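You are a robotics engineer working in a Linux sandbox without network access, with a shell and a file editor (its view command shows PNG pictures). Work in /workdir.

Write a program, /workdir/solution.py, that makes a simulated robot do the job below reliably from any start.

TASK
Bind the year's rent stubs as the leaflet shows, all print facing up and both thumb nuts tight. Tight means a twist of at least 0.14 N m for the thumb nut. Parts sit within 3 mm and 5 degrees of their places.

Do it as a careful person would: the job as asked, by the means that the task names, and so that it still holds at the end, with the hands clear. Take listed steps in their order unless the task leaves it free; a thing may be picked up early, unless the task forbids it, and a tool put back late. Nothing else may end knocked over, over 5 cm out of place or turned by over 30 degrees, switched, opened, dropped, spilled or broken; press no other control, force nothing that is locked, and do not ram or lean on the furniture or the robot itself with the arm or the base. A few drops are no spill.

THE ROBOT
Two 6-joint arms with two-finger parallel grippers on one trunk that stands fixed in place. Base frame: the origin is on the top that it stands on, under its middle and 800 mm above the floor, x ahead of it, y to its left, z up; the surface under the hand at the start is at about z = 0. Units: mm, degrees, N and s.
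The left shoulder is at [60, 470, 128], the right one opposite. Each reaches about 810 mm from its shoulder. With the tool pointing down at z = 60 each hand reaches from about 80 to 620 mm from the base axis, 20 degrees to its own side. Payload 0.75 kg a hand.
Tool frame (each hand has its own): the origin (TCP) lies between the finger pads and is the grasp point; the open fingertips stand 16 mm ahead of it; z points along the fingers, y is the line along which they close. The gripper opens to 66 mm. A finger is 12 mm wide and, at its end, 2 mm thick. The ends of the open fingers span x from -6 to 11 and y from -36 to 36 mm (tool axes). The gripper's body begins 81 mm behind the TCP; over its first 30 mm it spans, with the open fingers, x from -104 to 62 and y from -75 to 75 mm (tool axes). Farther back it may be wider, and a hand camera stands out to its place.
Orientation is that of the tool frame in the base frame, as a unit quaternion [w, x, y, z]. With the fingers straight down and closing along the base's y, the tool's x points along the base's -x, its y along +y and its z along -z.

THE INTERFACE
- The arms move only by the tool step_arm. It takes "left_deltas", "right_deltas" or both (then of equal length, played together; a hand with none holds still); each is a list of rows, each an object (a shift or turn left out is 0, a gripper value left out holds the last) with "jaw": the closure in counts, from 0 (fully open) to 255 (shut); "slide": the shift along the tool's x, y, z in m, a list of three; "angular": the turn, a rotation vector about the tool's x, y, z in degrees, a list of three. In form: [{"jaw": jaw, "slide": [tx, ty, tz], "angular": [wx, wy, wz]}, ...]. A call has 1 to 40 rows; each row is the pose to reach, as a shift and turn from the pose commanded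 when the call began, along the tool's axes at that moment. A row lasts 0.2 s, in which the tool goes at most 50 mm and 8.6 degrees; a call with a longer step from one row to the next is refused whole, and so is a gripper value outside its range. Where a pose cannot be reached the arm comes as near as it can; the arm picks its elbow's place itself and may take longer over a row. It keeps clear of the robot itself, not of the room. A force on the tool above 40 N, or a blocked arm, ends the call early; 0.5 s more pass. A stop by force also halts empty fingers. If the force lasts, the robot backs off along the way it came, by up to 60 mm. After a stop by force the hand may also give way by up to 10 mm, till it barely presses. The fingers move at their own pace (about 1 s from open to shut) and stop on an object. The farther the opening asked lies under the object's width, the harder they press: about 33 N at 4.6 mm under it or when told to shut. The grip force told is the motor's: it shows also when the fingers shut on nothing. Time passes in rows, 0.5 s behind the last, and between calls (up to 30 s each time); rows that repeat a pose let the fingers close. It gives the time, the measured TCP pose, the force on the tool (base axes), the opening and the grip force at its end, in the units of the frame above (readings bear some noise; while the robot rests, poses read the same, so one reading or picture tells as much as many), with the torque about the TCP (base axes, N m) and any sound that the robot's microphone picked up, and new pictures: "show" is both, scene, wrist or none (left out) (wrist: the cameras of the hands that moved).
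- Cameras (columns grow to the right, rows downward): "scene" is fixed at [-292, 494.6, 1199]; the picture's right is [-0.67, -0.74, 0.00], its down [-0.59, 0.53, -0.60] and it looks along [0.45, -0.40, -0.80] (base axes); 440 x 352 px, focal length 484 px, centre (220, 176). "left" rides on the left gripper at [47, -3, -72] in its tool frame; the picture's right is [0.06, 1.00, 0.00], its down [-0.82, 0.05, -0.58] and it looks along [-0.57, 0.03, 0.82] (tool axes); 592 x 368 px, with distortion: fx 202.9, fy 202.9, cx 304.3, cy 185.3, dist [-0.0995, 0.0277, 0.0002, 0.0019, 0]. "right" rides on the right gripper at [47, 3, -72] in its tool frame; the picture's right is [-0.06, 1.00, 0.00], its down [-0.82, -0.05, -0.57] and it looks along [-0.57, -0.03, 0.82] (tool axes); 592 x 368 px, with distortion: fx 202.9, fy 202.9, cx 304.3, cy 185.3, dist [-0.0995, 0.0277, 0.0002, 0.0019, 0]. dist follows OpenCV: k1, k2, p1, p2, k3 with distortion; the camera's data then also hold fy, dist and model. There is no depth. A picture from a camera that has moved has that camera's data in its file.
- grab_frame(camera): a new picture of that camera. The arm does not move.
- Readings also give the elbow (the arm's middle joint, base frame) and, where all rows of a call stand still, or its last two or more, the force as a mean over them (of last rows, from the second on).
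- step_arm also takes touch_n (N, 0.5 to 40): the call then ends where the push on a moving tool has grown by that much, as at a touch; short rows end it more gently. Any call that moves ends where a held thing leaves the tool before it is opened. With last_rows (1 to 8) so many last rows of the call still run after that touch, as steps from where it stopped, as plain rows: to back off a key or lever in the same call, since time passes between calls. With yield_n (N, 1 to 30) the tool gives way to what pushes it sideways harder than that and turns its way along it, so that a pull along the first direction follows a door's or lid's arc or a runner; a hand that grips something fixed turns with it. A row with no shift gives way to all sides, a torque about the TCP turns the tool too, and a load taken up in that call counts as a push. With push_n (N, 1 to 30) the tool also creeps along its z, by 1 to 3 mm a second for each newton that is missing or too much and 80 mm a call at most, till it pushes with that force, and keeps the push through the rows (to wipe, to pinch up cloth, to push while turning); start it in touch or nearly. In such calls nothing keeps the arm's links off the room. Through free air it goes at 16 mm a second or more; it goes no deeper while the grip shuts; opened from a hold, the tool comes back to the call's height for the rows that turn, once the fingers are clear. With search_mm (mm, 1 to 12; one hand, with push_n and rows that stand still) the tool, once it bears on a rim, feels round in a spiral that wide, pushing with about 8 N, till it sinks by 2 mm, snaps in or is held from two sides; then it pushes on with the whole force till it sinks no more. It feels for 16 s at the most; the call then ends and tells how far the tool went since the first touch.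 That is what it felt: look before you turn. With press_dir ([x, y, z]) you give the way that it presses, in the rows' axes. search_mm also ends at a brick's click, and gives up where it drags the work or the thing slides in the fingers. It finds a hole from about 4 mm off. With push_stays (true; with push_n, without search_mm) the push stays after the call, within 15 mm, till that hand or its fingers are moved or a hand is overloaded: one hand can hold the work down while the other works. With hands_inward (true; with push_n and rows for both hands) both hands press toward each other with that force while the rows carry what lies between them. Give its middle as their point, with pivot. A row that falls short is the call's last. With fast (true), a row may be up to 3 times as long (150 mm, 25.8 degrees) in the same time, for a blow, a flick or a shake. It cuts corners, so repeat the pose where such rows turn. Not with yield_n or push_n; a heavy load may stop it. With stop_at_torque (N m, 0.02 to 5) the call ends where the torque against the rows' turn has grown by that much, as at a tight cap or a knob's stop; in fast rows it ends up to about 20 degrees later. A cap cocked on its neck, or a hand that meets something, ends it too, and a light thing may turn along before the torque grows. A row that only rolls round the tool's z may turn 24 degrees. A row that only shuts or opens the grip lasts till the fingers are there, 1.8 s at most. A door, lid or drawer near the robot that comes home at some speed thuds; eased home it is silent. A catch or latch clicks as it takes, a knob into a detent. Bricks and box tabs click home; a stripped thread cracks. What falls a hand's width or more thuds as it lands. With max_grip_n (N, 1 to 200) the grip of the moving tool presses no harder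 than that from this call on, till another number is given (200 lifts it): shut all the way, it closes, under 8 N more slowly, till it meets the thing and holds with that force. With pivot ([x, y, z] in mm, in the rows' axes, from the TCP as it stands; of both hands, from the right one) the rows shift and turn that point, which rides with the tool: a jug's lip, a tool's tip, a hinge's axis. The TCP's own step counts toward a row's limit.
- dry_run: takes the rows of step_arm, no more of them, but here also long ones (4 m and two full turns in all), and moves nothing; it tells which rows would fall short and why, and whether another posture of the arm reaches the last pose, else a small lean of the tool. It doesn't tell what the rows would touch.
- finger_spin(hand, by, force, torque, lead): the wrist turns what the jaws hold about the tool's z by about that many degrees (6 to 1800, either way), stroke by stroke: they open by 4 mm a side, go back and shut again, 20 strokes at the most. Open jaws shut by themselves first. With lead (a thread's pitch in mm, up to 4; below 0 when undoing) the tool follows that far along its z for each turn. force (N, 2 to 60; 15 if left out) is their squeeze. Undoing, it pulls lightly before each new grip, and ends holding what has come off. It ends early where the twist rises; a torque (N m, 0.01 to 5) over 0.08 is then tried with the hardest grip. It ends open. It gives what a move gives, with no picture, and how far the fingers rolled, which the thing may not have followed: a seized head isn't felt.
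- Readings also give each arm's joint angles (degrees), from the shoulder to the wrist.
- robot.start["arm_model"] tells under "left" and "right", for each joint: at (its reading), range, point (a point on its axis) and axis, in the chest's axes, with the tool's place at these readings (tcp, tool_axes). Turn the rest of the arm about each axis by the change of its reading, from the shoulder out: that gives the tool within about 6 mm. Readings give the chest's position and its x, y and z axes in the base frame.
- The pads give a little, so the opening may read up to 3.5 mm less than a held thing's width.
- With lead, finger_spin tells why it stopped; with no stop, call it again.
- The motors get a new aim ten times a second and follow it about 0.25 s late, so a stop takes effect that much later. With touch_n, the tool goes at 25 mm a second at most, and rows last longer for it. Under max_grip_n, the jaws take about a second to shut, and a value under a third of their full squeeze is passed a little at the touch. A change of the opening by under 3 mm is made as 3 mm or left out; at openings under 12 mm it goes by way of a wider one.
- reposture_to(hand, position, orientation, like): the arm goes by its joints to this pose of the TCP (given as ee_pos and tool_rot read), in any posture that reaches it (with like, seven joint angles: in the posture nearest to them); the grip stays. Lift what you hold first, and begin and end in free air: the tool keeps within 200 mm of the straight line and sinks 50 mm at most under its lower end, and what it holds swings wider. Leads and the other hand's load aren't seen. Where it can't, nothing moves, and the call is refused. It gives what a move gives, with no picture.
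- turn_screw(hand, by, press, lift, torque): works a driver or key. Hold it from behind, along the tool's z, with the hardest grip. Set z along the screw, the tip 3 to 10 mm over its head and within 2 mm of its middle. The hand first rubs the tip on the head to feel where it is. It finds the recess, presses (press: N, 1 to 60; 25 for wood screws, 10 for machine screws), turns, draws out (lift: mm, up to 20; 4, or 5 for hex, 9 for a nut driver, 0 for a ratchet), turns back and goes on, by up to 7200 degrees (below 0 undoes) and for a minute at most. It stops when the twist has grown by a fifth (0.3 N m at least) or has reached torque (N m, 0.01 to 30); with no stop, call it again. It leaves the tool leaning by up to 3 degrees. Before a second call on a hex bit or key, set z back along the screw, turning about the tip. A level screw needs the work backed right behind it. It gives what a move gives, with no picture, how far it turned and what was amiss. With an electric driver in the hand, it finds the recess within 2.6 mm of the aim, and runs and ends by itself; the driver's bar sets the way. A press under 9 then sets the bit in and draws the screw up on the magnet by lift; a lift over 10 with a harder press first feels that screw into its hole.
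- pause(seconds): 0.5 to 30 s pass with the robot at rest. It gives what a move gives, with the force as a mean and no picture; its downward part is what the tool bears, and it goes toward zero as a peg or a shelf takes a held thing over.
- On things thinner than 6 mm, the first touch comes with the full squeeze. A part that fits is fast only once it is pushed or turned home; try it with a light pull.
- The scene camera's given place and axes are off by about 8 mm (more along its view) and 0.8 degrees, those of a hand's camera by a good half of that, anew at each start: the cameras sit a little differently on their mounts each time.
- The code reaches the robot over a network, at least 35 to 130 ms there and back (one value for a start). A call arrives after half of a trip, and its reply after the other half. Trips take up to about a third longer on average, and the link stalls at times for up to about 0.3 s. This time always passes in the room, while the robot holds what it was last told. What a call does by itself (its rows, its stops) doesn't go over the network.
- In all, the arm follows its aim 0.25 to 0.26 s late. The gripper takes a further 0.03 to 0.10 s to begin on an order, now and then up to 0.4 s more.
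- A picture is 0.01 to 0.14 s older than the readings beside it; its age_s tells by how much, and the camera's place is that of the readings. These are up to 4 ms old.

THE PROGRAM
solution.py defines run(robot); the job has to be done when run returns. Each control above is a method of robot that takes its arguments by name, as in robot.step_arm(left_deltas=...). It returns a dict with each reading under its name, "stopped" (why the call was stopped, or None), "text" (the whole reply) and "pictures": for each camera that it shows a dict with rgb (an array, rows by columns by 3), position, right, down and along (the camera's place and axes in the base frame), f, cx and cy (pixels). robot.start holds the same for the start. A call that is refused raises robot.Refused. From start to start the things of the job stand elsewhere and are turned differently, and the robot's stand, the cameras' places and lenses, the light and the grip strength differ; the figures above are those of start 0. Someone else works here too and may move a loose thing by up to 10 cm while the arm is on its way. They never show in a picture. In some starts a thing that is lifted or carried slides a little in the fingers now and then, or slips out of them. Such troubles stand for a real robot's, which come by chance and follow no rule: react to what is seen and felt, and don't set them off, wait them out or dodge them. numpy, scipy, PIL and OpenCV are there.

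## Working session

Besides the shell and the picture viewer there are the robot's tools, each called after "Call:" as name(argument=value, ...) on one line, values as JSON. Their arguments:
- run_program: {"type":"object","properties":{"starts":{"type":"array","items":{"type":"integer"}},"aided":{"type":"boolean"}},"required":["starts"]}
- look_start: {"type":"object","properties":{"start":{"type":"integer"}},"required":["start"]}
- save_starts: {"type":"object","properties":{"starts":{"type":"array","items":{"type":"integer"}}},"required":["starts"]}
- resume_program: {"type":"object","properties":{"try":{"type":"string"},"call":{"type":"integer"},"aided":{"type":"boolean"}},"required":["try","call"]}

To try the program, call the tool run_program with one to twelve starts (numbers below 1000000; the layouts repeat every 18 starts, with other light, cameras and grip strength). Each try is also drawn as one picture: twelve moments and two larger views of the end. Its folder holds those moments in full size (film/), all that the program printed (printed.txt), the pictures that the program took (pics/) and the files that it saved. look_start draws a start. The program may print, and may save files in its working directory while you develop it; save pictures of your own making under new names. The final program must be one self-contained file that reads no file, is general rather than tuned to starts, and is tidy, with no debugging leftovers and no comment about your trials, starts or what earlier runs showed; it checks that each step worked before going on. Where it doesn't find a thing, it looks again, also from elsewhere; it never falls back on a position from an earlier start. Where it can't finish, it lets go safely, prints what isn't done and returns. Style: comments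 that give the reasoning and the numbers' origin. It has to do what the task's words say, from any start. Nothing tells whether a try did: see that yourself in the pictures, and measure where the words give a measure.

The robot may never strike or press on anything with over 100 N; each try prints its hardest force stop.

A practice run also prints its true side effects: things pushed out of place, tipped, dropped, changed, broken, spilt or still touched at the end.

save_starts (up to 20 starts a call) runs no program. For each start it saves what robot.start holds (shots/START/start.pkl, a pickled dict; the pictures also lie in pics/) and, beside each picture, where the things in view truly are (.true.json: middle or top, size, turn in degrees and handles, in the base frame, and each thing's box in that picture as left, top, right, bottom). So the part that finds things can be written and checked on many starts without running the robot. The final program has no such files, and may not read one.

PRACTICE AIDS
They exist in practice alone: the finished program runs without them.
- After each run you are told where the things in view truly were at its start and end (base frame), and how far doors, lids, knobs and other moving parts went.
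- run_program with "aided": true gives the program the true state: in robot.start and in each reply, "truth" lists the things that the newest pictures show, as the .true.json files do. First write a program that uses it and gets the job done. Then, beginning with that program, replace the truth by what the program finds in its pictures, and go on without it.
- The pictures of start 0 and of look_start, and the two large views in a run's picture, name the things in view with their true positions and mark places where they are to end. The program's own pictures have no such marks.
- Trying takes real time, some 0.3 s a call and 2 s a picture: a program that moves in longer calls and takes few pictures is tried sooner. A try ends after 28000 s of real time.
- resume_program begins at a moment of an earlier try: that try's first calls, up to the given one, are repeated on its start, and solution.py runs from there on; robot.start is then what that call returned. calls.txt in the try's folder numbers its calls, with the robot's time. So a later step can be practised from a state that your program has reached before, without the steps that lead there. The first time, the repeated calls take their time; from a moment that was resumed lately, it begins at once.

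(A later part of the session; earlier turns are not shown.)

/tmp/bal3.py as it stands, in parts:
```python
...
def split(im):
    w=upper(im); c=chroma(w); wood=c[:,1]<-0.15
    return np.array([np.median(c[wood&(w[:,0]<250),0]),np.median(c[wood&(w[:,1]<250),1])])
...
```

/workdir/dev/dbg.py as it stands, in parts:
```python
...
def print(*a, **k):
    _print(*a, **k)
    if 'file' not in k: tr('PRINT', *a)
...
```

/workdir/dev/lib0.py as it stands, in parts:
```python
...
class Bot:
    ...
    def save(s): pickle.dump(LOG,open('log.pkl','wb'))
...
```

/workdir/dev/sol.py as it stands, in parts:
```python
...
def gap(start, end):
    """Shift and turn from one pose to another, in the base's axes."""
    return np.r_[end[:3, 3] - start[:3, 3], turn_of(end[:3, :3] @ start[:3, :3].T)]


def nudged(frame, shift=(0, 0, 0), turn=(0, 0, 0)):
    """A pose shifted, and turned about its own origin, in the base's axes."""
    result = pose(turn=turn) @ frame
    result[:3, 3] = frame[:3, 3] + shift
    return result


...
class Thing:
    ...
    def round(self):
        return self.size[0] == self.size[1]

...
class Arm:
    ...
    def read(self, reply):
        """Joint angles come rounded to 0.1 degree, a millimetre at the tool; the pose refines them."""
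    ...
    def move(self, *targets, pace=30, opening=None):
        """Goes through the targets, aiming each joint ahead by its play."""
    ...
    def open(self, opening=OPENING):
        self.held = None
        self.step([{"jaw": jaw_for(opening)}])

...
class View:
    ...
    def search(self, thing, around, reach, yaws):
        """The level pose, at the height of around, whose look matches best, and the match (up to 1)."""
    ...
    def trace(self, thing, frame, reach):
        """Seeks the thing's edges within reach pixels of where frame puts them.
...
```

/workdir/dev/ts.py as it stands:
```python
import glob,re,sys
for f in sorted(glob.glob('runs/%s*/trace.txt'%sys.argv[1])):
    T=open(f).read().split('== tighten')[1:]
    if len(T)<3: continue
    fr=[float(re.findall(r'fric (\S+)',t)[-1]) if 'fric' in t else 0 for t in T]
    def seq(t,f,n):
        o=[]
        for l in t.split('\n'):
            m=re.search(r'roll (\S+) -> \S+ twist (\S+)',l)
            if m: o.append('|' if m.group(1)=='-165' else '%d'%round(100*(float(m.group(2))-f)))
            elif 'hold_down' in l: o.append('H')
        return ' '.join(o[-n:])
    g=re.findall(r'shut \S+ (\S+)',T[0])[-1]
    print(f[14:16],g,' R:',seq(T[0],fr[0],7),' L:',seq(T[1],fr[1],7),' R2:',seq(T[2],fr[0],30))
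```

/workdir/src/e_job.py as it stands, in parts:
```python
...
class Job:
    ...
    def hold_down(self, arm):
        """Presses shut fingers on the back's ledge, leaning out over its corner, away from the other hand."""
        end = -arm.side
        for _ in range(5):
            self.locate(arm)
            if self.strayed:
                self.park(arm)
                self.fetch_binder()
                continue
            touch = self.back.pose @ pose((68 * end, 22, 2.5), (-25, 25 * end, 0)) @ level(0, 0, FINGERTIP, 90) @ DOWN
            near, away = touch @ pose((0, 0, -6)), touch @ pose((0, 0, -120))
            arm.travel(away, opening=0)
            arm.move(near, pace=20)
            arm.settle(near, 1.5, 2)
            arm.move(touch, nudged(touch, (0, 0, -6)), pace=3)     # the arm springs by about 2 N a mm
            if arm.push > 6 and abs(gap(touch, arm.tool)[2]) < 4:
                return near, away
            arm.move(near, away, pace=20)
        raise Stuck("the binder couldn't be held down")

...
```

```bash
cd /workdir; cat dev/hold.py; ls runs/070_start99; f=$(ls -d runs/06*_start* | head -1); grep -n "== hold_down" -A12 $f/trace.txt | head -60 | cut -c1-220
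```

```text
import sys,glob,re; sys.path.insert(0,'dev')
from rp import *
# per tighten: nut position at each look and the holder's fingertip, in the binder frame at the start
for run in sys.argv[1:]:
    R=Run(run); B=None
    for n,r in enumerate(R.V):
        if 'hold_down' in r['by']: B=None; helper=R.view(n).arm; B=R.V[n+1]['back'] if n+1<len(R.V) else None; N=None; print('\n',run[4:],helper.name[0],end=' ')
        if 'grip_nut' in r['by'] and B is not None:
            f=r['ops'][-1][3]; p=carry(inv(B),f[0][:3,3]); N=p if N is None else N
            c=r['call']; helper.read(R.L[c-1][2]); h=carry(inv(B)@helper.tool,(0,0,16))
            print('n(%.0f,%.0f) h(%.0f,%.0f,%.0f) F%.0f|'%(*(p-N)[:2],*h,helper.push),end='')
calls.txt
film
film.png
pics
printed.txt
solution.py
473: 396  597.9 == hold_down ['left']
474- 397  601.4    move l [223. -31. 115.] err [-2.28  2.13 -1.76  0.5   0.12 -0.15] F [-3.1, 10.3, -1.4] w 65.9 
475- 398  601.4 v106 search cover  [208.07 -28.8  -86.41] match 0.45
476- 398  601.4 v106 fit label z 59.4 d [ 1.21  0.2   0.   -0.   -0.01 -2.93] share 0.98
477- 398  601.4 v106 fit clamp bar z 63.4 d [ 0.   -0.73  0.    0.   -0.    0.09] share 1.00
478- 399  605.8    move l [284.  94. 119.] err [-0.13 -0.39  1.15 -0.01 -0.39 -0.14] F [6.4, -6.6, -0.2] w 0.0 
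479- 400  608.0    move l [238.  47.  26.] err [ 1.47  0.43  2.06  0.11 -0.19  0.07] F [1.2, -0.6, 3.4] w 0.0 
480- 401  608.8    move l [238.  47.  26.] err [ 1.47  0.43  2.06  0.11 -0.19  0.07] F [1.4, -1.3, 3.2] w 0.0 
481- 402  609.7    move l [238.  47.  26.] err [ 0.5   0.43  0.15  0.13 -0.25  0.04] F [1.9, -0.7, 3.1] w 0.0 
482- 403  611.9    move l [236.  44.  16.] err [ 1.73 -0.85  6.34 -0.64 -0.24  0.14] F [-0.5, 6.1, 12.8] w 0.0 
483- 404  614.9    move r [223. -30. 115.] err [-0.57 -3.53 -3.17 -0.53  0.32  0.11] F [-2.4, -6.7, 0.2] w 65.9 
484- 405  614.9 v107 search cover  [208.   -34.47 -89.29] match 0.47
485- 405  614.9 v107 fit label z 59.4 d [-2.06 -0.6   0.   -0.    0.01  0.03] share 1.00
--
566: 483  732.8 == hold_down ['right']
567- 484  735.8    move r [222. -32. 115.] err [-2.99 -2.68 -4.41 -0.8   0.36  0.14] F [-2.4, -7.0, -0.1] w 65.9 
568- 485  735.8 v116 search cover  [201.07 -32.44 -92.17] match 0.47
569- 485  735.8 v116 fit label z 59.4 d [ 0.46 -0.42  0.   -0.    0.01 -1.28] share 0.96
570- 485  735.8 v116 fit clamp bar z 63.4 d [ 0.   -0.54 -0.    0.    0.    0.05] share 0.87
571- 486  740.4    move r [ 271. -161.  119.] err [ 1.14  0.26  0.29 -0.04 -0.44  0.14] F [5.5, 4.9, -0.8] w 0.0 
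572- 487  742.6    move r [ 227. -112.   26.] err [-0.   -0.44 -0.81 -0.52  0.09  0.01] F [0.9, -0.9, 2.2] w 0.0 
573- 488  744.5    move r [ 224. -109.   16.] err [ 1.59  0.37  5.83  0.45 -0.04  0.01] F [2.0, -3.4, 13.6] w 0.0 
574- 489  748.1    move l [215. -34. 115.] err [-1.5   0.14 -4.77  0.4   0.08 -0.04] F [-3.7, 11.9, -2.1] w 65.6 
575- 490  748.1 v117 search cover  [202.36 -29.06 -90.42] match 0.42
576- 490  748.1 v117 fit label z 59.4 d [ 1.31 -0.94  0.   -0.   -0.   -3.  ] share 1.00
577- 490  748.1 v117 fit clamp bar z 63.4 d [ 0.01 -0.82  0.    0.    0.    0.13] share 1.00
578- 491  749.7    move l [218.   8. 110.] err [ 0.01 -0.85 -1.3  -0.1   0.16 -0.2 ] F [2.4, -12.1, 0.4] w 41.4 
--
657: 569  867.3 == hold_down ['left']
658- 570  870.9    move l [216. -32. 115.] err [-1.96  0.85 -4.68  0.96  0.21 -0.29] F [-1.0, 4.4, 0.2] w 65.9 
659- 571  870.9 v126 search cover  [200.98 -24.82 -93.35] match 0.45
660- 571  870.9 v126 fit label z 59.4 d [ 2.87 -0.09  0.   -0.   -0.01 -0.53] share 0.92
661- 571  870.9 v126 fit clamp bar z 63.4 d [ 0.   -0.74  0.    0.   -0.    0.07] share 0.97
662- 572  875.2    move l [286.  90. 119.] err [ 0.02  1.27 -1.81  0.15 -0.34 -0.44] F [5.9, -6.7, 0.0] w 0.0 
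663- 573  877.4    move l [236.  47.  26.] err [ 0.55 -0.11  0.29  0.23 -0.26 -0.13] F [1.0, -0.8, 2.1] w 0.0 
664- 574  879.6    move l [234.  45.  16.] err [ 0.38 -1.43  6.29 -0.69  0.01 -0.21] F [1.0, 2.2, 11.3] w 0.0 
665- 575  882.6    move r [215. -29. 115.] err [-1.32 -2.92 -5.24 -0.94  0.23 -0.01] F [-2.6, -8.4, -0.2] w 65.9 
666- 576  882.6 v127 search cover  [200.35 -29.76 -93.84] match 0.46
667- 576  882.6 v127 fit label z 59.4 d [-0.11 -0.58  0.   -0.    0.01  0.01] share 1.00
668- 576  882.6 v127 fit clamp bar z 63.4 d [ 0.   -0.58 -0.   -0.   -0.    0.03] share 1.00
669- 577  884.2    move r [212. -71. 110.] err [ 1.08  0.8  -0.78 -0.04 -0.01 -0.15] F [2.9, 9.8, 1.0] w 40.0 
--
683: 589  903.8 == hold_down ['right']
684- 590  906.8    move r [214. -31. 115.] err [-1.15 -2.53 -5.35 -0.98  0.29 -0.04] F [-2.5, -9.6, -1.5] w 65.9 
685- 591  906.8 v129 search cover  [199.48 -31.58 -93.82] match 0.45
686- 591  906.8 v129 fit label z 59.4 d [-1.32 -0.04  0.   -0.    0.01 -0.49] share 1.00
687- 591  906.8 v129 fit clamp bar z 63.4 d [ 0.   -0.68 -0.   -0.   -0.    0.04] share 1.00
688- 592  911.1    move r [ 267. -159.  119.] err [ 1.28 -0.22  0.01 -0.11 -0.5   0.26] F [5.7, 5.2, -1.2] w 0.0 
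689- 593  913.3    move r [ 224. -109.   26.] err [ 1.31 -0.25 -0.29 -0.31 -0.29  0.03] F [1.0, 1.9, 2.5] w 0.0 
690- 594  915.5    move r [ 222. -107.   16.] err [ 2.12  1.23  5.88  0.34 -0.27 -0.27] F [2.0, -1.9, 13.2] w 0.0 
691- 595  918.9    move l [214. -31. 115.] err [-0.87  2.67 -3.77  0.64  0.18 -0.36] F [-2.8, 12.4, -2.2] w 65.9 
692- 596  918.9 v130 search cover  [201.18 -26.31 -94.29] match 0.44
693- 596  918.9 v130 fit label z 59.4 d [ 1.51 -0.3  -0.    0.    0.   -0.09] share 1.00
694- 596  918.9 v130 fit clamp bar z 63.4 d [ 0.02 -0.99  0.    0.    0.    0.29] share 1.00
695- 597  920.4    move l [218.  11. 111.] err [ 0.07 -0.3  -0.01  0.04  0.08  0.03] F [2.1, -12.7, 0.5] w 39.8 
```

```bash
cd /workdir; cat src/c_arm.py; cat mk.sh; ls dev
```

```text
# ----------------------------------------------------------------- the arms

JOINTS = [0, 1, 3, 4, 5, 6]     # the third of the seven readings is no joint
OPENING = 66.0
FINGERTIP = 16.0                # from the TCP along the tool
TRAVEL_HEIGHT = 120.0           # of the TCP: what it holds clears the posts by over 20 mm

# How the true arm differs from its readings, and how much to expect of each: joint
# offsets, sag per unit of lever, shift of its foot, shift and turn of its camera.
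OFFSETS, SAG, FOOT, LENS_SHIFT, LENS_TURN = np.split(np.arange(19), [6, 10, 13, 16])
FAULT_SPREAD = np.r_[1.5, 1.5, 1.5, 3, 3, 4, [0.1] * 4, [6] * 3, [5] * 3, [0.5] * 3]

# Friction keeps a joint still till its aim is PLAY degrees from it (measured by stepping each
# joint to and fro). Gravity shifts that band by BIAS, and by DROOP per unit of lever.
PLAY = np.array([0.26, 0.62, 0.45, 0.08, 0.1, 0.32])
BIAS = np.array([0, 0.25, -0.55, 0, -0.1, 0])
DROOP = np.array([0, 0.16, 0, 0, 0, 0])
LEAD = np.array([BIAS - PLAY, BIAS + PLAY])         # aim less reading, going down and going up


class Arm:
    """One arm, steered by the true pose of its tool rather than by its readings."""

    def __init__(self, robot, name, pair):
        self.robot, self.name, self.pair = robot, name, pair
        self.side = 1 if name == "left" else -1
        start, model = robot.start, robot.start["arm_model"][name]
        chest = pose(start["chest position"])
        chest[:3, :3] = Rotation.from_matrix(np.transpose(start["chest axes"])).as_matrix()
        self.rest = np.array(model["at"])[JOINTS]
        self.limits = np.array(model["range"])[JOINTS]
        self.pivots = carry(chest, model["point"])[JOINTS]
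        self.axes = unit(np.array(model["axis"])[JOINTS]) @ chest[:3, :3].T
        self.rest_tool = chest @ pose(model["tcp"], turn_of(np.transpose(model["tool_axes"])))
        self.clockwise = np.sign(self.axes[5] @ self.rest_tool[:3, 2])      # the last joint's sense
        shot = start["pictures"][name]
        lens_axes = np.transpose([shot["right"], shot["down"], shot["along"]])
        self.lens = inv(self.rest_tool) @ pose(shot["position"], turn_of(lens_axes))
        self.faults = np.zeros(len(FAULT_SPREAD))
        self.lead = LEAD.copy()
        self.idle = []                      # twists read while the wrist rolled clockwise without load
        self.balance = None                 # its camera's white balance
        self.lack = self.sense = None       # of each joint in the last move
        self.held = self.grip = None        # a thing and its pose in the tool
        self.read(start)
        self.aim, self.aim_known = self.aim_for(self.q, 0), False

    def read(self, reply):
        """Joint angles come rounded to 0.1 degree, a millimetre at the tool; the pose refines them."""
        q = np.array(reply[self.name + "_joint angles"])[JOINTS]
        w, x, y, z = reply[self.name + "_tool_rot"]
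        told = pose(reply[self.name + "_ee_pos"], Rotation.from_quat([x, y, z, w]).as_rotvec(degrees=True))
        tool, jacobian = self.chain(q)
        self.q = q + np.linalg.solve(jacobian.T @ jacobian + np.eye(6), jacobian.T @ gap(tool, told))
        self.width = reply[self.name + "_width"]
        self.push, self.twist = reply[self.name + "_force"][2], -told[:3, 2] @ reply[self.name + "_ft_torque"]

    def chain(self, q):
        """The tool of a faultless arm, and its shift and turn per degree of each joint."""
        frame, axes, pivots = np.eye(4), [], []
        for axis, pivot, angle in zip(self.axes, self.pivots, q - self.rest):
            axes.append(frame[:3, :3] @ axis)
            pivots.append(carry(frame, pivot))
            joint = pose(turn=axis * angle)
            joint[:3, 3] = pivot - joint[:3, :3] @ pivot
            frame = frame @ joint
        tool = frame @ self.rest_tool
        return tool, np.c_[np.radians(np.cross(axes, tool[:3, 3] - pivots)), axes].T

    def true_chain(self, q):
        bent = q + self.faults[OFFSETS]
        bent[1:5] += self.faults[SAG] * self.chain(q)[1][2, 1:5]
        tool, jacobian = self.chain(bent)
        return nudged(tool, self.faults[FOOT]), jacobian

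    @property
    def tool(self):
        return self.true_chain(self.q)[0]

    @property
    def wrist(self):
        """How far the tool is rolled clockwise from the middle of its range."""
        return self.clockwise * self.q[5]

    @property
    def mount(self):
        return nudged(self.lens, self.faults[LENS_SHIFT], self.faults[LENS_TURN])

    def joints_for(self, target, q):
        """The readings, near q, at which the tool truly is at target."""
        for _ in range(25):
            tool, jacobian = self.true_chain(q)
            step = np.linalg.solve(jacobian.T @ jacobian + 1e-4 * np.eye(6), jacobian.T @ gap(tool, target))
            q = q + step / max(1, abs(step).max() / 20)
            if abs(step).max() < 0.02:
                break
        return q

    def room(self, target):
        """How many degrees the joints have to spare at target; below 0 if it is out of reach."""
        q = wrapped(self.joints_for(target, self.rest))
        if norm(gap(self.true_chain(q)[0], target)) > 0.5 or q[2] < 25:    # the elbow is straight at 11
            return -1
        return min((q - self.limits[:, 0]).min(), (self.limits[:, 1] - q).min())

    def call(self, control, **arguments):
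        reply = getattr(self.robot, control)(**arguments)
        self.read(reply)
        return reply

    def step(self, rows, **options):
        """False if the call was cut short; both arms then hold the poses that they have."""
        reply = self.call("step_arm", **{self.name + "_deltas": rows}, **options)
        cut_short = reply["stopped"] or "out of reach" in reply["text"]
        if cut_short:
            for arm in self.pair:
                arm.read(reply)
                arm.aim, arm.aim_known = arm.aim_for(arm.q, 0), False
        if self.held and not self.has(self.held):
            raise Dropped
        return not cut_short

    def has(self, thing):
        """Whether the fingers are as far apart as the thing is wide; the pads give by up to 3.5 mm."""
        return -4 < self.width - thing.size[1] < 2.5

    @property
    def askew(self):
        """Whether what it holds has tilted too far to go over a post. A nut's tilt only shows as a shift."""
        return abs(self.grip[0, 3]) > 4 if self.held.round else self.grip[2, 2] > -np.cos(np.radians(12))

    def path(self, targets, pace):
        """Joint angles along straight lines through the targets, about pace mm apart."""
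        path, start = [self.q], self.tool
        targets = [a for a, b in zip(targets, targets[1:]) if norm(gap(a, b)) > 1] + [targets[-1]]
        for target in targets:
            # Roll and tilt are blended apart, so that the roll goes the way the wrist allows.
            change = inv(start) @ target
            roll = np.degrees(np.arctan2(change[1, 0] - change[0, 1], change[0, 0] + change[1, 1]))
            tilt = turn_of(change @ pose(turn=(0, 0, -roll)))
            shift = target[:3, 3] - start[:3, 3]
            unrolled = self.joints_for(nudged(start @ pose(turn=tilt), shift), path[-1])[5]
            roll = self.clockwise * (wrapped(unrolled + self.clockwise * roll) - unrolled)
            count = int(max(norm(shift), 4.5 * np.hypot(norm(tilt), roll)) / pace) + 1
            shares = np.arange(1, count + 1) / count
            if count > 1 and target is targets[-1]:     # ease in, or the joints overshoot
                shares = np.r_[shares[:-1], 1 - 0.4 / count, 1 - 0.1 / count, 1]
            for share in shares:
                frame = start @ pose(turn=share * tilt) @ pose(turn=(0, 0, share * roll))
                path.append(self.joints_for(nudged(frame, share * shift), path[-1]))
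            start = target

    def aim_for(self, q, sense):
        return q + self.lead.mean(0) + sense * np.ptp(self.lead, axis=0) / 2 + DROOP * self.chain(q)[1][2]

    def reset_aim(self):
        """Rows count from the pose last commanded. At the start and after a stop it has to be set anew."""
        self.aim, self.aim_known = self.aim_for(self.q, 0), True
        tool = self.chain(self.aim)[0]
        self.call("reposture_to", hand=self.name, position=list(tool[:3, 3]), like=list(np.insert(self.aim, 2, 0)),
                  orientation=list(np.roll(Rotation.from_matrix(tool[:3, :3]).as_quat(), 1)))

    def move(self, *targets, pace=30, opening=None):
        """Goes through the targets, aiming each joint ahead by its play."""
        path, aims = self.path(targets, pace), []
        sense, turned_at = np.zeros(6), path[0]
        for q in path[1:]:
            # A joint that need not move is aimed at the middle of its play, where it keeps still.
            moved = abs(q - turned_at) > 0.03
            sense, turned_at = np.where(moved, np.sign(q - turned_at), sense), np.where(moved, q, turned_at)
            aim = self.aim_for(q, sense)
            last = aims[-1] if aims else self.aim
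            stride = gap(self.chain(last)[0], self.chain(aim)[0])
            pieces = int(max(norm(stride[:3]) / 48, norm(stride[3:]) / 8.3)) + 1    # a row's limits
            aims += list(np.linspace(last, aim, pieces + 1)[1:])
        for first in range(0, len(aims), 40):
            origin, batch = inv(self.chain(self.aim)[0]), aims[first:first + 40]
            rows, self.aim = [row(origin @ self.chain(aim)[0]) for aim in batch], batch[-1]
            if opening is not None:
                rows[0]["jaw"] = jaw_for(opening)
            if not self.step(rows):
                return False
        self.lack, self.sense = path[-1] - self.q, sense
        return True

    def roll(self, q, wrist):
        """Goes to the joint angles q, a few mm away at most, and rolls the tool there by the last joint.

        The other joints creep to their aims meanwhile, so these are put in the middle of their play.
        """
        origin = inv(self.chain(self.aim)[0])
        self.aim = np.r_[self.aim_for(q, 0)[:5], self.aim[5]]
        first, angle = origin @ self.chain(self.aim)[0], wrist - self.clockwise * self.aim[5]
        self.aim[5] = self.clockwise * wrist
        turns = np.linspace(0, angle, int(abs(angle) / 23) + 2)     # a row that only rolls may turn by 24
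        return self.step([row(first @ pose(turn=(0, 0, turn))) for turn in turns])

    def learn(self, rate):
        """What a joint lacks after a move in free air teaches its play; at the wrist it is mostly noise."""
        if not self.aim_known:
            return
        sides = np.array([np.where(self.sense < 0, 1, 0.4), np.where(self.sense > 0, 1, 0.4)])
        self.lead += rate * sides * self.lack * (0.8, 1, 0.6, 0.3, 0.3, 0.4)
        self.lead = self.lead.clip(LEAD - PLAY - 0.2, LEAD + PLAY + 0.2)

    def settle(self, target, across, height, tries=4):
        """Corrects the tool in free air till it is within so many mm of target."""
        for _ in range(tries):
            error = gap(self.tool, target)
            if norm(error[:2]) + 0.5 * abs(error[5]) < across and abs(error[2]) < height or not self.move(target):
                break
            self.learn(0.6)

    def rise(self, height):
        """The pose straight above the tool, at that height at least."""
        return nudged(self.tool, (0, 0, max(0, height - self.tool[2, 3])))

    def travel(self, target, opening=None):
        """Goes up, across and down."""
        if not self.aim_known:
            self.move(self.rise(TRAVEL_HEIGHT))
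            self.reset_aim()
        over = nudged(target, (0, 0, max(0, TRAVEL_HEIGHT - target[2, 3])))
        if self.move(self.rise(TRAVEL_HEIGHT), over, target, opening=opening):
            self.learn(0.25)

    def shut(self, force, opening=0):
        self.step([{"jaw": jaw_for(opening)}] * 2, max_grip_n=force)

    def open(self, opening=OPENING):
        self.held = None
        self.step([{"jaw": jaw_for(opening)}])

    def look(self):
        return View(self, self.robot.grab_frame(camera=self.name)["pictures"][self.name])


def row(change):
    return {"slide": list(change[:3, 3] / 1000), "angular": list(turn_of(change))}


def jaw_for(opening):
    return int(round(255 * (1 - min(opening, OPENING) / OPENING)))

#!/bin/bash
# builds dev/sol.py (clean) and solution.py (with dev/dbg.py unless "final")
cd /workdir; cat src/[a-z]_*.py > dev/sol.py
if [ "$1" = final ]; then cp dev/sol.py solution.py; else cat dev/sol.py dev/dbg.py $1 > solution.py; fi
python -m py_compile solution.py
audit.py
ba.py
ba_006_start0.pkl
ba_006_start16.pkl
bc.py
cf.py
cf2.py
col.py
crop.py
dbg.py
e1.py
e2.py
e3.py
e4.py
e5.py
e6.py
e7.py
ed.py
ex.py
fing.py
fing2.py
fit_006_start0.pkl
fit_006_start16.pkl
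fitall.py
hold.py
holes.py
ink.py
kinfit.py
lag.py
lay.py
lib0.py
mont.py
nc.py
ne2.py
notight.py
ns.py
nut.py
nuttilt.py
nz.py
ontop.py
pl.py
play.py
plot.py
res.py
resume.py
riser_err.py
rp.py
s.sh
sink.py
sol.py
st.py
sum.py
t.py
t.sh
ts.py
tw.py
vis0.py
x1.py
x10.py
x11.py
x2.py
x3.py
x4.py
x5.py
x6.py
x7.py
x8.py
x9.py
```

```bash
cd /workdir; python - <<'E'
import glob,re,numpy as np
rows=[]
for f in sorted(glob.glob('runs/0[456]*/trace.txt')):
    L=open(f).read().split('\n')
    i=0
    while i<len(L):
        if '== hold_down' in L[i]:
            side=L[i].split("'")[1][0]; j=i+1; prev=None; n=0
            while j<len(L) and '==' not in L[j]:
                m=re.search(r'move (\w) \[(.*?)\] err \[(.*?)\] F \[(.*?)\] w (\S+)',L[j])
                if m:
                    if m[1]!=side: break
                    p=np.array(m[2].split(),float); e=np.array(m[3].split(),float); F=np.array(m[4].split(','),float)
                    if p[2]<19 and float(m[5])<1:
                        n+=1
                        rows.append((f[5:-10],side,n,p,e,F,prev))
                    prev=F
                j+=1
            i=j
        else: i+=1
print(len(rows))
P=np.array([r[5][2] for r in rows]); E=np.array([r[4][2]-6 for r in rows]); B=np.array([r[6][2] for r in rows])
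for n,a in (('push',P),('gap',E),('free',B),('rise',P-B)): print(n,np.percentile(a,[0,1,5,25,50,75,95,99,100]).round(1))
for r in rows:
    if r[2]>1 or r[5][2]<7.5 or abs(r[4][2]-6)>2.8: print(r[0],r[1],r[2],r[3],r[4][:3],r[5],r[6])
E
python - <<'E'
from PIL import Image
ims=[Image.open(f'/workdir/runs/070_start99/pics/{n}_left.png') for n in (511,514,521,529,536,542)]
W=Image.new('RGB',(592*2,368*3))
for i,m in enumerate(ims): W.paste(m,(592*(i%2),368*(i//2)))
W.save('/tmp/m.png')
E
ls runs/070_start99/film
```

```text
219
push [ 6.8  7.8  8.5 10.8 12.5 13.8 16.1 17.9 19. ]
gap [-3.3 -3.1 -2.1 -0.9 -0.2  0.7  1.7  2.   2.1]
free [-4.8 -4.4 -3.7 -2.1  2.3  2.9  3.4  3.8  4.1]
rise [ 4.6  5.   6.3  9.3 11.4 13.2 16.8 20.1 20.7]
046_start65 l 1 [225.  92.  16.] [ 1.29 -1.05  2.95] [-0.6  3.1  8.9] [0.1 1.5 3.2]
046_start65 l 1 [225.  95.  16.] [ 0.59 -0.86  2.89] [0.9 3.5 9.7] [ 4.9 -5.2 -3.1]
063_start256 r 1 [248. -49.  16.] [1.29 1.   2.68] [4.1 0.3 6.8] [1.2 0.4 2.2]
063_start256 r 1 [245. -48.  16.] [0.99 0.88 2.91] [ 1.6 -1.5  7.8] [ 4.   5.9 -1.5]
00_0s.png
01_28s.png
02_67s.png
03_113s.png
04_144s.png
05_205s.png
06_256s.png
07_356s.png
08_444s.png
09_549s.png
10_760s.png
11_809s.png
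```

View /tmp/m.png

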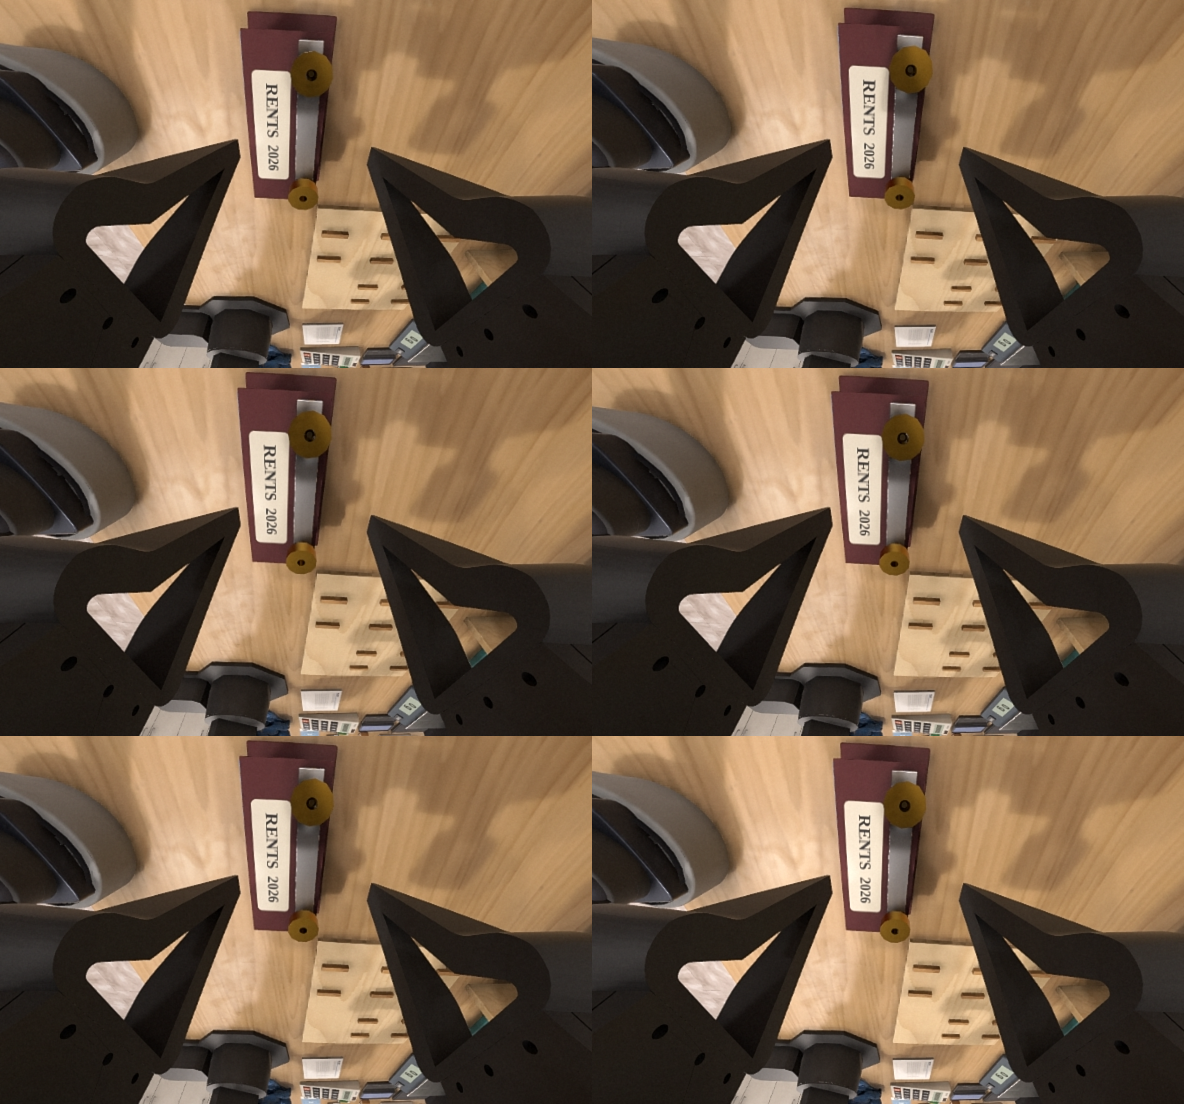

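```bash
cd /workdir; sed -n 770,870p src/e_job.py; grep -n "push" src/*.py
```

```text
    def confirm(self, arm, part):
        """Counts a part to the stack if it lies there, print up; it is looked at from both ends in case it glares."""
        rises = np.arange(0, self.back.top + POST_LENGTH - LEDGE - self.height, 12)
        look, rubbed = self.bound_bar if part is self.bar else part, 0
        self.stack.append(part)
        for end in (-arm.side, arm.side) * 2:
            arm.travel(self.overhead(end), opening=OPENING)
            view = arm.look()
            if not view.sits(look, self.seat(part)) and (frame := self.binder_in(view, 16)) is not None:
                self.back.pose = frame      # the binder has shifted as the part went down
            view.place()
            seat = self.seat(part)
            # Against the back a sheet's edges may mislead; one that has twice been felt to be down is down.
            if view.sits(look, seat) and (part.round or part.sheet and rubbed > 1 or view.lies_flat(look, seat)):
                part.pose = seat
                return True
            if not part.round and any(view.sits(look, nudged(seat, (0, 0, rise))) for rise in rises):
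                rubbed += self.rub_down(arm, part)
            elif end == arm.side:
                break
        self.stack.pop()
        return False

    def add(self, part):
        arm, other = self.arms[::part.side]
        aims = cycle(AIMS)
        for _ in range(10):
            if self.strayed:
                self.park(arm)
                self.fetch_binder()
            try:
                if not self.take(arm, part):
                    self.park(arm)
                    arm, other = other, arm
                    continue
                if part.face_down and self.hand_over(arm, other):
                    arm, other = other, arm
                if not part.face_down and self.thread(arm, part, aims):
                    part.pose = self.face.pose
                else:
                    self.put_back(arm)
            except Dropped:
                part.pose = arm.tool @ arm.grip
                arm.open(part.size[1] + 8)
            # What slips out right over the posts may well end up on them.
            if norm(gap(part.pose, self.back.pose)[:2]) < 50 and not part.face_down:
                for witness in (arm, other):        # one camera may be dazzled where the other isn't
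                    seated = self.confirm(witness, part)
                    self.park(witness)
                    if seated:
                        return
            self.nut_fell |= part.round
            self.find(arm, part)
        raise Stuck(f"the {part.name} couldn't be brought over the posts")

    # ---- the nuts

    def approach(self, arm, nut):
        self.locate(arm)
        nut.pose = self.back.pose @ pose((*nut.seat, nut.pose[2, 3] - self.back.top))
        arm.move(nudged(arm.tool, (*gap(arm.tool, nut.pose)[:2], 0)), opening=40)

    def grip_nut(self, arm, nut):
        """Winds the wrist back above a nut and shuts the fingers hard on the upper 8 mm of its head."""
        above = nudged(arm.tool, (0, 0, nut.pose[2, 3] + FINGERTIP + 5 - arm.tool[2, 3]))
        arm.roll(arm.joints_for(above, arm.q), -STROKE / 2)
        frame, share = arm.look().fit(nut, nut.pose, (3, 3, 0.05, 0.1, 0.1, 0.1), WIDE)
        if share > 0.4:
            nut.pose = frame
        grasp = level(*nut.pose[:3, 3] + (0, 0, FINGERTIP - 8), yaw_of(arm.tool @ DOWN)) @ DOWN
        for _ in range(5):
            arm.settle(grasp, 1.2, 1.5, tries=3)
            arm.held, arm.grip = nut, inv(arm.tool) @ nut.pose
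            arm.shut(200)
            # The jolt may let the hand sink. 6 mm lower, the fingertips would turn the clamp bar instead.
            if abs(gap(grasp, arm.tool)[2]) < 2.5:
                return
            arm.open(40)
        raise Stuck(f"the {nut.name} couldn't be gripped")

    def stroke(self, arm, nut, twists):
        """Turns a nut as far as the wrist goes, and adds to twists what it took. True once it is tight.

        The strain eases within a second of each step, so a reading tells a little less than it was.
        """
        self.grip_nut(arm, nut)
        centre, wrist, tight = arm.q, -STROKE / 2, False
        while wrist < STROKE / 2 - 20 and not tight:
            wrist = min(wrist + np.clip((TIGHT - max(twists[-3:])) / STIFFNESS, 20, STROKE / 3), STROKE / 2)
            arm.roll(centre, wrist)
            if len(arm.idle) < 12:      # for five strokes the nut runs free: only the wrist's friction shows
                arm.idle.append(arm.twist)
            twists.append(arm.twist - min(np.mean(arm.idle), 0.15))
            tight = reached(twists) > TIGHT
        top = nut.pose[2, 3] - PITCH * (wrist + STROKE / 2) / 360
        nut.pose = level(*arm.tool[:2, 3], max(top, self.height + nut.size[2] - 0.5), 0)
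        arm.open(40)
        return tight

    def hold_down(self, arm):
src/c_arm.py:57:        self.push, self.twist = reply[self.name + "_force"][2], -told[:3, 2] @ reply[self.name + "_ft_torque"]
src/e_job.py:355:        if not arrived or gap(above, arm.tool)[2] > 4 or arm.push > 10:
src/e_job.py:362:            if not arrived or arm.push > 7 and gap(goal, arm.tool)[2] > 1:
src/e_job.py:413:    def push_along(self, arm, thing, view):
src/e_job.py:428:                    start[2, 3] = arm.tool[2, 3] + 0.5      # fingertips that are pushed over the ground dig in
src/e_job.py:515:            self.push_along(arm, head, views[1])
src/e_job.py:560:                self.push_along(arm, thing, view)
src/e_job.py:702:        """Lowers the holes onto the tips in two short steps, since a miss pushes the part out of the grip."""
src/e_job.py:885:            if arm.push > 6 and abs(gap(touch, arm.tool)[2]) < 4:
```

View /workdir/runs/070_start99/film/10_760s.png

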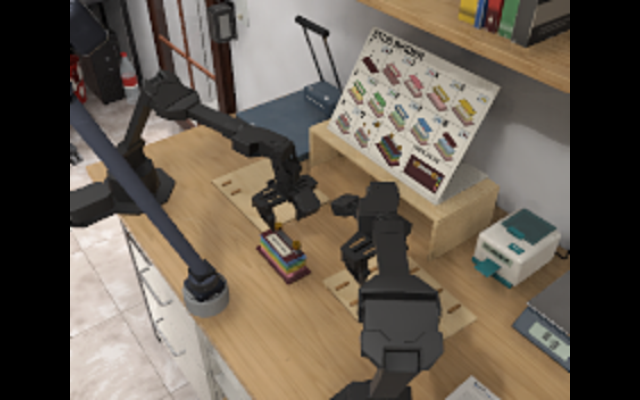

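```bash
cd /workdir; cp -r src /tmp/src_070; python - <<'E'
p='src/e_job.py'; s=open(p).read()
old='''            arm.move(touch, nudged(touch, (0, 0, -6)), pace=3)     # the arm springs by about 2 N a mm
            if arm.push > 6 and abs(gap(touch, arm.tool)[2]) < 4:
                return near, away
'''
new='''            # The arm springs by about 2 N a mm, and a leaning hand may be some mm higher than reckoned.
            for depth in (6, 9, 12, 15):
                arm.move(touch, nudged(touch, (0, 0, -depth)), pace=3)
                if arm.push > 8:
                    break
            if arm.push > 8 and gap(touch, arm.tool)[2] < 6:       # any higher, it rests on the stack's edge
                return near, away
'''
assert s.count(old)==1
open(p,'w').write(s.replace(old,new))
E
awk 'length>120' src/*.py; ./mk.sh
```

```text
(no output)
```

Call:
run_program(starts=[99])

```text
start 99: the program ran to its end; ended at 985 s after 616 calls; force stops 0; side effects: none; picture: runs/071_start99/film.png
truly, at the start (base frame, mm): binder back middle [309.0, -13.0, 37.0], turned -34.0 degrees; stub block middle [431.0, 287.0, 14.0], turned -94.0 degrees; divider middle [398.0, -362.0, 16.0], turned -97.0 degrees; stub block middle [340.0, 156.0, 14.0], turned -94.0 degrees; divider middle [332.0, -217.0, 16.0], turned -97.0 degrees; stub block middle [422.0, 151.0, 14.0], turned -94.0 degrees; divider middle [415.0, -227.0, 16.0], turned -97.0 degrees; stub block middle [348.0, 292.0, 14.0], turned -94.0 degrees; divider middle [316.0, -352.0, 16.0], turned -97.0 degrees; binder cover middle [250.0, -203.0, 17.0], turned -97.0 degrees; clamp bar middle [265.0, 297.0, 17.0], turned -94.0 degrees; thumb nut middle [259.0, 197.0, 15.0],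 turned -94.0 degrees; thumb nut middle [275.0, 128.0, 15.0], turned -121.0 degrees; stub board middle [344.0, 222.0, 8.0], turned -94.0 degrees; divider board middle [324.0, -282.0, 8.0], turned -97.0 degrees; binder leaflet middle [621.0, -12.0, 268.0], turned -94.0 degrees
truly, at the end (base frame, mm): binder back middle [206.0, -11.0, 37.0], turned -104.0 degrees; stub block middle [205.0, -12.0, 11.0], turned -104.0 degrees; divider middle [204.0, -15.0, 18.0], turned -104.0 degrees; stub block middle [206.0, -11.0, 24.0], turned -103.0 degrees; stub block middle [206.0, -11.0, 36.0], turned -103.0 degrees; divider middle [204.0, -16.0, 42.0], turned -104.0 degrees; stub block middle [207.0, -11.0, 49.0], turned -104.0 degrees; divider middle [205.0, -16.0, 55.0], turned -104.0 degrees; binder cover middle [206.0, -11.0, 57.0], turned -104.0 degrees; clamp bar middle [221.0, -14.0, 60.0], turned -103.0 degrees; thumb nut middle [211.0, -54.0, 70.0], turned 138.0 degrees; thumb nut middle [230.0, 24.0, 69.0], turned 48.0 degrees; divider board middle [324.0, -282.0, 8.0], turned -97.0 degrees; stub board middle [344.0, 222.0, 8.0], turned -94.0 degrees; top left bench drawer middle [263.0, 334.0, -148.0], slid to 0.0 (shut 0.0, open 450.0); receipt pad middle [242.0, -586.0, 3.0], turned -91.0 degrees
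truly, parts that move: postage label printer print button slides from 0 (shut) to 2 (open) mm: -0 at the start, -0 to -0 on the way, -0 at the end; top left bench drawer slides from 0 (shut) to 450 (open) mm: 0 at the start, 0 to 0 on the way, 0 at the end; punch waste drawer slides from 0 (shut) to 120 (open) mm: 0 at the start, 0 to 0 on the way, 0 at the end
The stubs are bound and both thumb nuts are tight.
cpu 45
```

```bash
cd /workdir; grep "== hold_down" -A12 runs/071_start99/trace.txt | grep -v " v[0-9]" | cut -c1-200; python dev/ts.py 071; python dev/hold.py runs/071_start99 2>&1 | tail -8;  python dev/hold.py 071_start99 2>&1 | tail -8
```

```text
 409  643.5 == hold_down ['left']
 410  646.7    move l [219. -13. 115.] err [-0.18  3.4  -1.23  0.48  0.24 -0.08] F [-2.6, 9.5, -1.5] w 65.5 
 412  651.1    move l [296. 102. 119.] err [ 1.68 -1.48 -0.92  0.14 -0.48 -0.04] F [-1.0, 0.6, 1.7] w 0.0 
 413  653.3    move l [244.  61.  26.] err [ 1.19 -0.4   0.31  0.07 -0.31 -0.28] F [1.7, 0.3, 2.4] w 0.0 
 414  655.5    move l [242.  59.  16.] err [ 1.8  -1.92  3.01 -0.39 -0.32 -0.39] F [1.9, 0.1, 6.3] w 0.0 
 415  657.7    move l [242.  59.  13.] err [ 1.64 -1.52  5.91 -0.52 -0.19 -0.25] F [0.3, 1.3, 9.0] w 0.0 
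 416  660.8    move r [220. -14. 115.] err [-2.33 -3.71 -3.97 -0.44  0.16  0.29] F [-1.4, -5.6, 0.0] w 66.0 
--
 487  768.8 == hold_down ['right']
 488  771.8    move r [219. -17. 115.] err [-3.91 -4.52 -5.07 -0.73  0.32  0.02] F [-2.2, -7.7, -0.6] w 66.0 
 490  776.2    move r [ 262. -150.  119.] err [ 0.58  0.56  1.1   0.23 -0.21  0.14] F [4.2, 3.7, -1.0] w 0.0 
 491  778.4    move r [222. -97.  26.] err [-0.62  0.32 -1.46 -0.19  0.23  0.18] F [1.0, -1.2, 2.5] w 0.0 
 492  780.4    move r [220. -94.  16.] err [0.37 1.4  4.66 0.47 0.19 0.08] F [1.6, -3.3, 11.0] w 0.0 
 493  783.6    move l [217. -18. 115.] err [-0.39  0.95 -0.43  0.39  0.14  0.16] F [-2.3, 8.1, -0.1] w 65.8 
 495  785.2    move l [223.  26. 115.] err [ 1.11 -1.16 -0.71  0.15 -0.07  0.13] F [2.7, -9.7, 0.7] w 41.9 
--
 572  904.7 == hold_down ['left']
 573  907.9    move l [217. -14. 115.] err [-2.07  1.81 -4.07  0.63  0.33 -0.34] F [-3.1, 8.2, -0.8] w 66.0 
 575  912.3    move l [306.  97. 119.] err [ 0.79  0.35 -3.27  0.3  -0.08 -0.2 ] F [1.8, -2.1, 1.9] w 0.0 
 576  914.5    move l [251.  60.  26.] err [ 0.46  0.34  0.25 -0.08 -0.1  -0.43] F [1.1, 0.3, 2.4] w 0.0 
 577  916.8    move l [248.  58.  16.] err [-0.16 -0.25  2.96 -0.03  0.16 -0.41] F [0.4, 2.5, 6.4] w 0.0 
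 578  919.0    move l [248.  58.  13.] err [ 0.62 -0.59  5.75 -0.39  0.07 -0.08] F [-0.7, 5.5, 10.9] w 0.0 
 579  922.1    move r [220. -12. 115.] err [-3.74 -3.01 -3.65 -0.49  0.31 -0.04] F [-1.3, -4.8, 1.4] w 66.0 
--
 595  945.0 == hold_down ['right']
 596  948.0    move r [220. -15. 115.] err [-2.48 -3.59 -4.71 -0.7   0.08 -0.1 ] F [-2.0, -6.6, -0.1] w 66.0 
 598  952.4    move r [ 254. -149.  119.] err [ 1.92  0.02  2.18  0.09 -0.47  0.23] F [4.1, 3.6, -1.0] w 0.0 
 599  954.6    move r [219. -94.  26.] err [ 0.57  0.01 -0.2  -0.1  -0.24  0.09] F [-4.0, -4.7, 1.7] w 0.0 
 600  956.8    move r [217. -91.  16.] err [ 1.41  1.42  4.79  0.91 -0.22  0.22] F [-1.1, -5.9, 12.7] w 0.0 
 601  960.0    move l [219. -15. 115.] err [ 0.26  5.59 -2.92  0.69  0.17 -0.16] F [-3.7, 9.3, -0.7] w 66.0 
 603  961.6    move l [228.  27. 112.] err [ 1.44 -0.47 -0.41  0.06  0.06  0.08] F [2.7, -10.0, -0.9] w 40.0 
99 33.2  R: 1 | 0 10 16 18 18  L: -3 8 14 18 | 12 20  R2: H | 16 16 18 20
Traceback (most recent call last):
  File "/workdir/dev/hold.py", line 5, in <module>
    R=Run(run); B=None
  File "/workdir/dev/rp.py", line 10, in __init__
    s.name=run; s.dir=f'/workdir/runs/{run}'; s.L,s.V,s.S=pickle.load(open(s.dir+'/log.pkl','rb')); s.start=s.L[0][2]
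                                                                      ~~~~^^^^^^^^^^^^^^^^^^^^^^^
FileNotFoundError: [Errno 2] No such file or directory: '/workdir/runs/runs/071_start99/log.pkl'

 start99 l n(0,0) h(-66,24,-1) F9|n(1,1) h(-65,24,-1) F8|n(1,1) h(-65,24,-1) F8|n(2,-0) h(-64,24,-1) F7|n(2,-0) h(-64,24,-1) F7|n(3,-3) h(-64,24,-0) F7|n(3,-3) h(-64,23,-0) F8|
 start99 r n(0,0) h(66,22,1) F10|n(-1,0) h(66,22,1) F9|n(-1,-0) h(65,22,1) F8|n(-1,-1) h(65,21,1) F9|n(-2,1) h(65,21,1) F8|n(-2,2) h(65,21,1) F7|n(-2,3) h(65,21,1) F8|n(-2,5) h(64,21,1) F8|
 start99 l n(0,0) h(-67,23,-1) F10|
 start99 r n(0,0) h(66,23,1) F11|
```

```bash
cd /workdir; ./mk.sh final; cp solution.py /tmp/final_072.py; cp -r src /tmp/src_072; md5sum solution.py; wc -l solution.py; grep -n "pickle\|open(\"\|open('\|imwrite\|print(" solution.py; ls -ld --time-style=full-iso runs/069* runs/07*/printed.txt runs/07*/solution.py | awk '{print $7,$9}'
```

```text
38169d823146d54747a5e2131c2fa69f  solution.py
1769 solution.py
1765:        print("The stubs are bound and both thumb nuts are tight.")
1768:        print(f"Stopped: {reason}. Not done: {', '.join(left + ['tightening the thumb nuts'])}.")
04:17:12.104726578 runs/069_start202
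04:05:26.704696826 runs/069_start231
05:10:13.940860783 runs/070_start120/printed.txt
04:18:40.798365738 runs/070_start120/solution.py
05:03:28.753155192 runs/070_start121/printed.txt
04:18:37.137297770 runs/070_start121/solution.py
05:01:53.257131718 runs/070_start122/printed.txt
04:18:40.522791681 runs/070_start122/solution.py
04:59:31.644833692 runs/070_start98/printed.txt
04:18:40.270495791 runs/070_start98/solution.py
04:36:50.432776278 runs/070_start99/printed.txt
04:18:56.063828947 runs/070_start99/solution.py
06:03:19.616995149 runs/071_start99/printed.txt
05:13:22.820138322 runs/071_start99/solution.py
```

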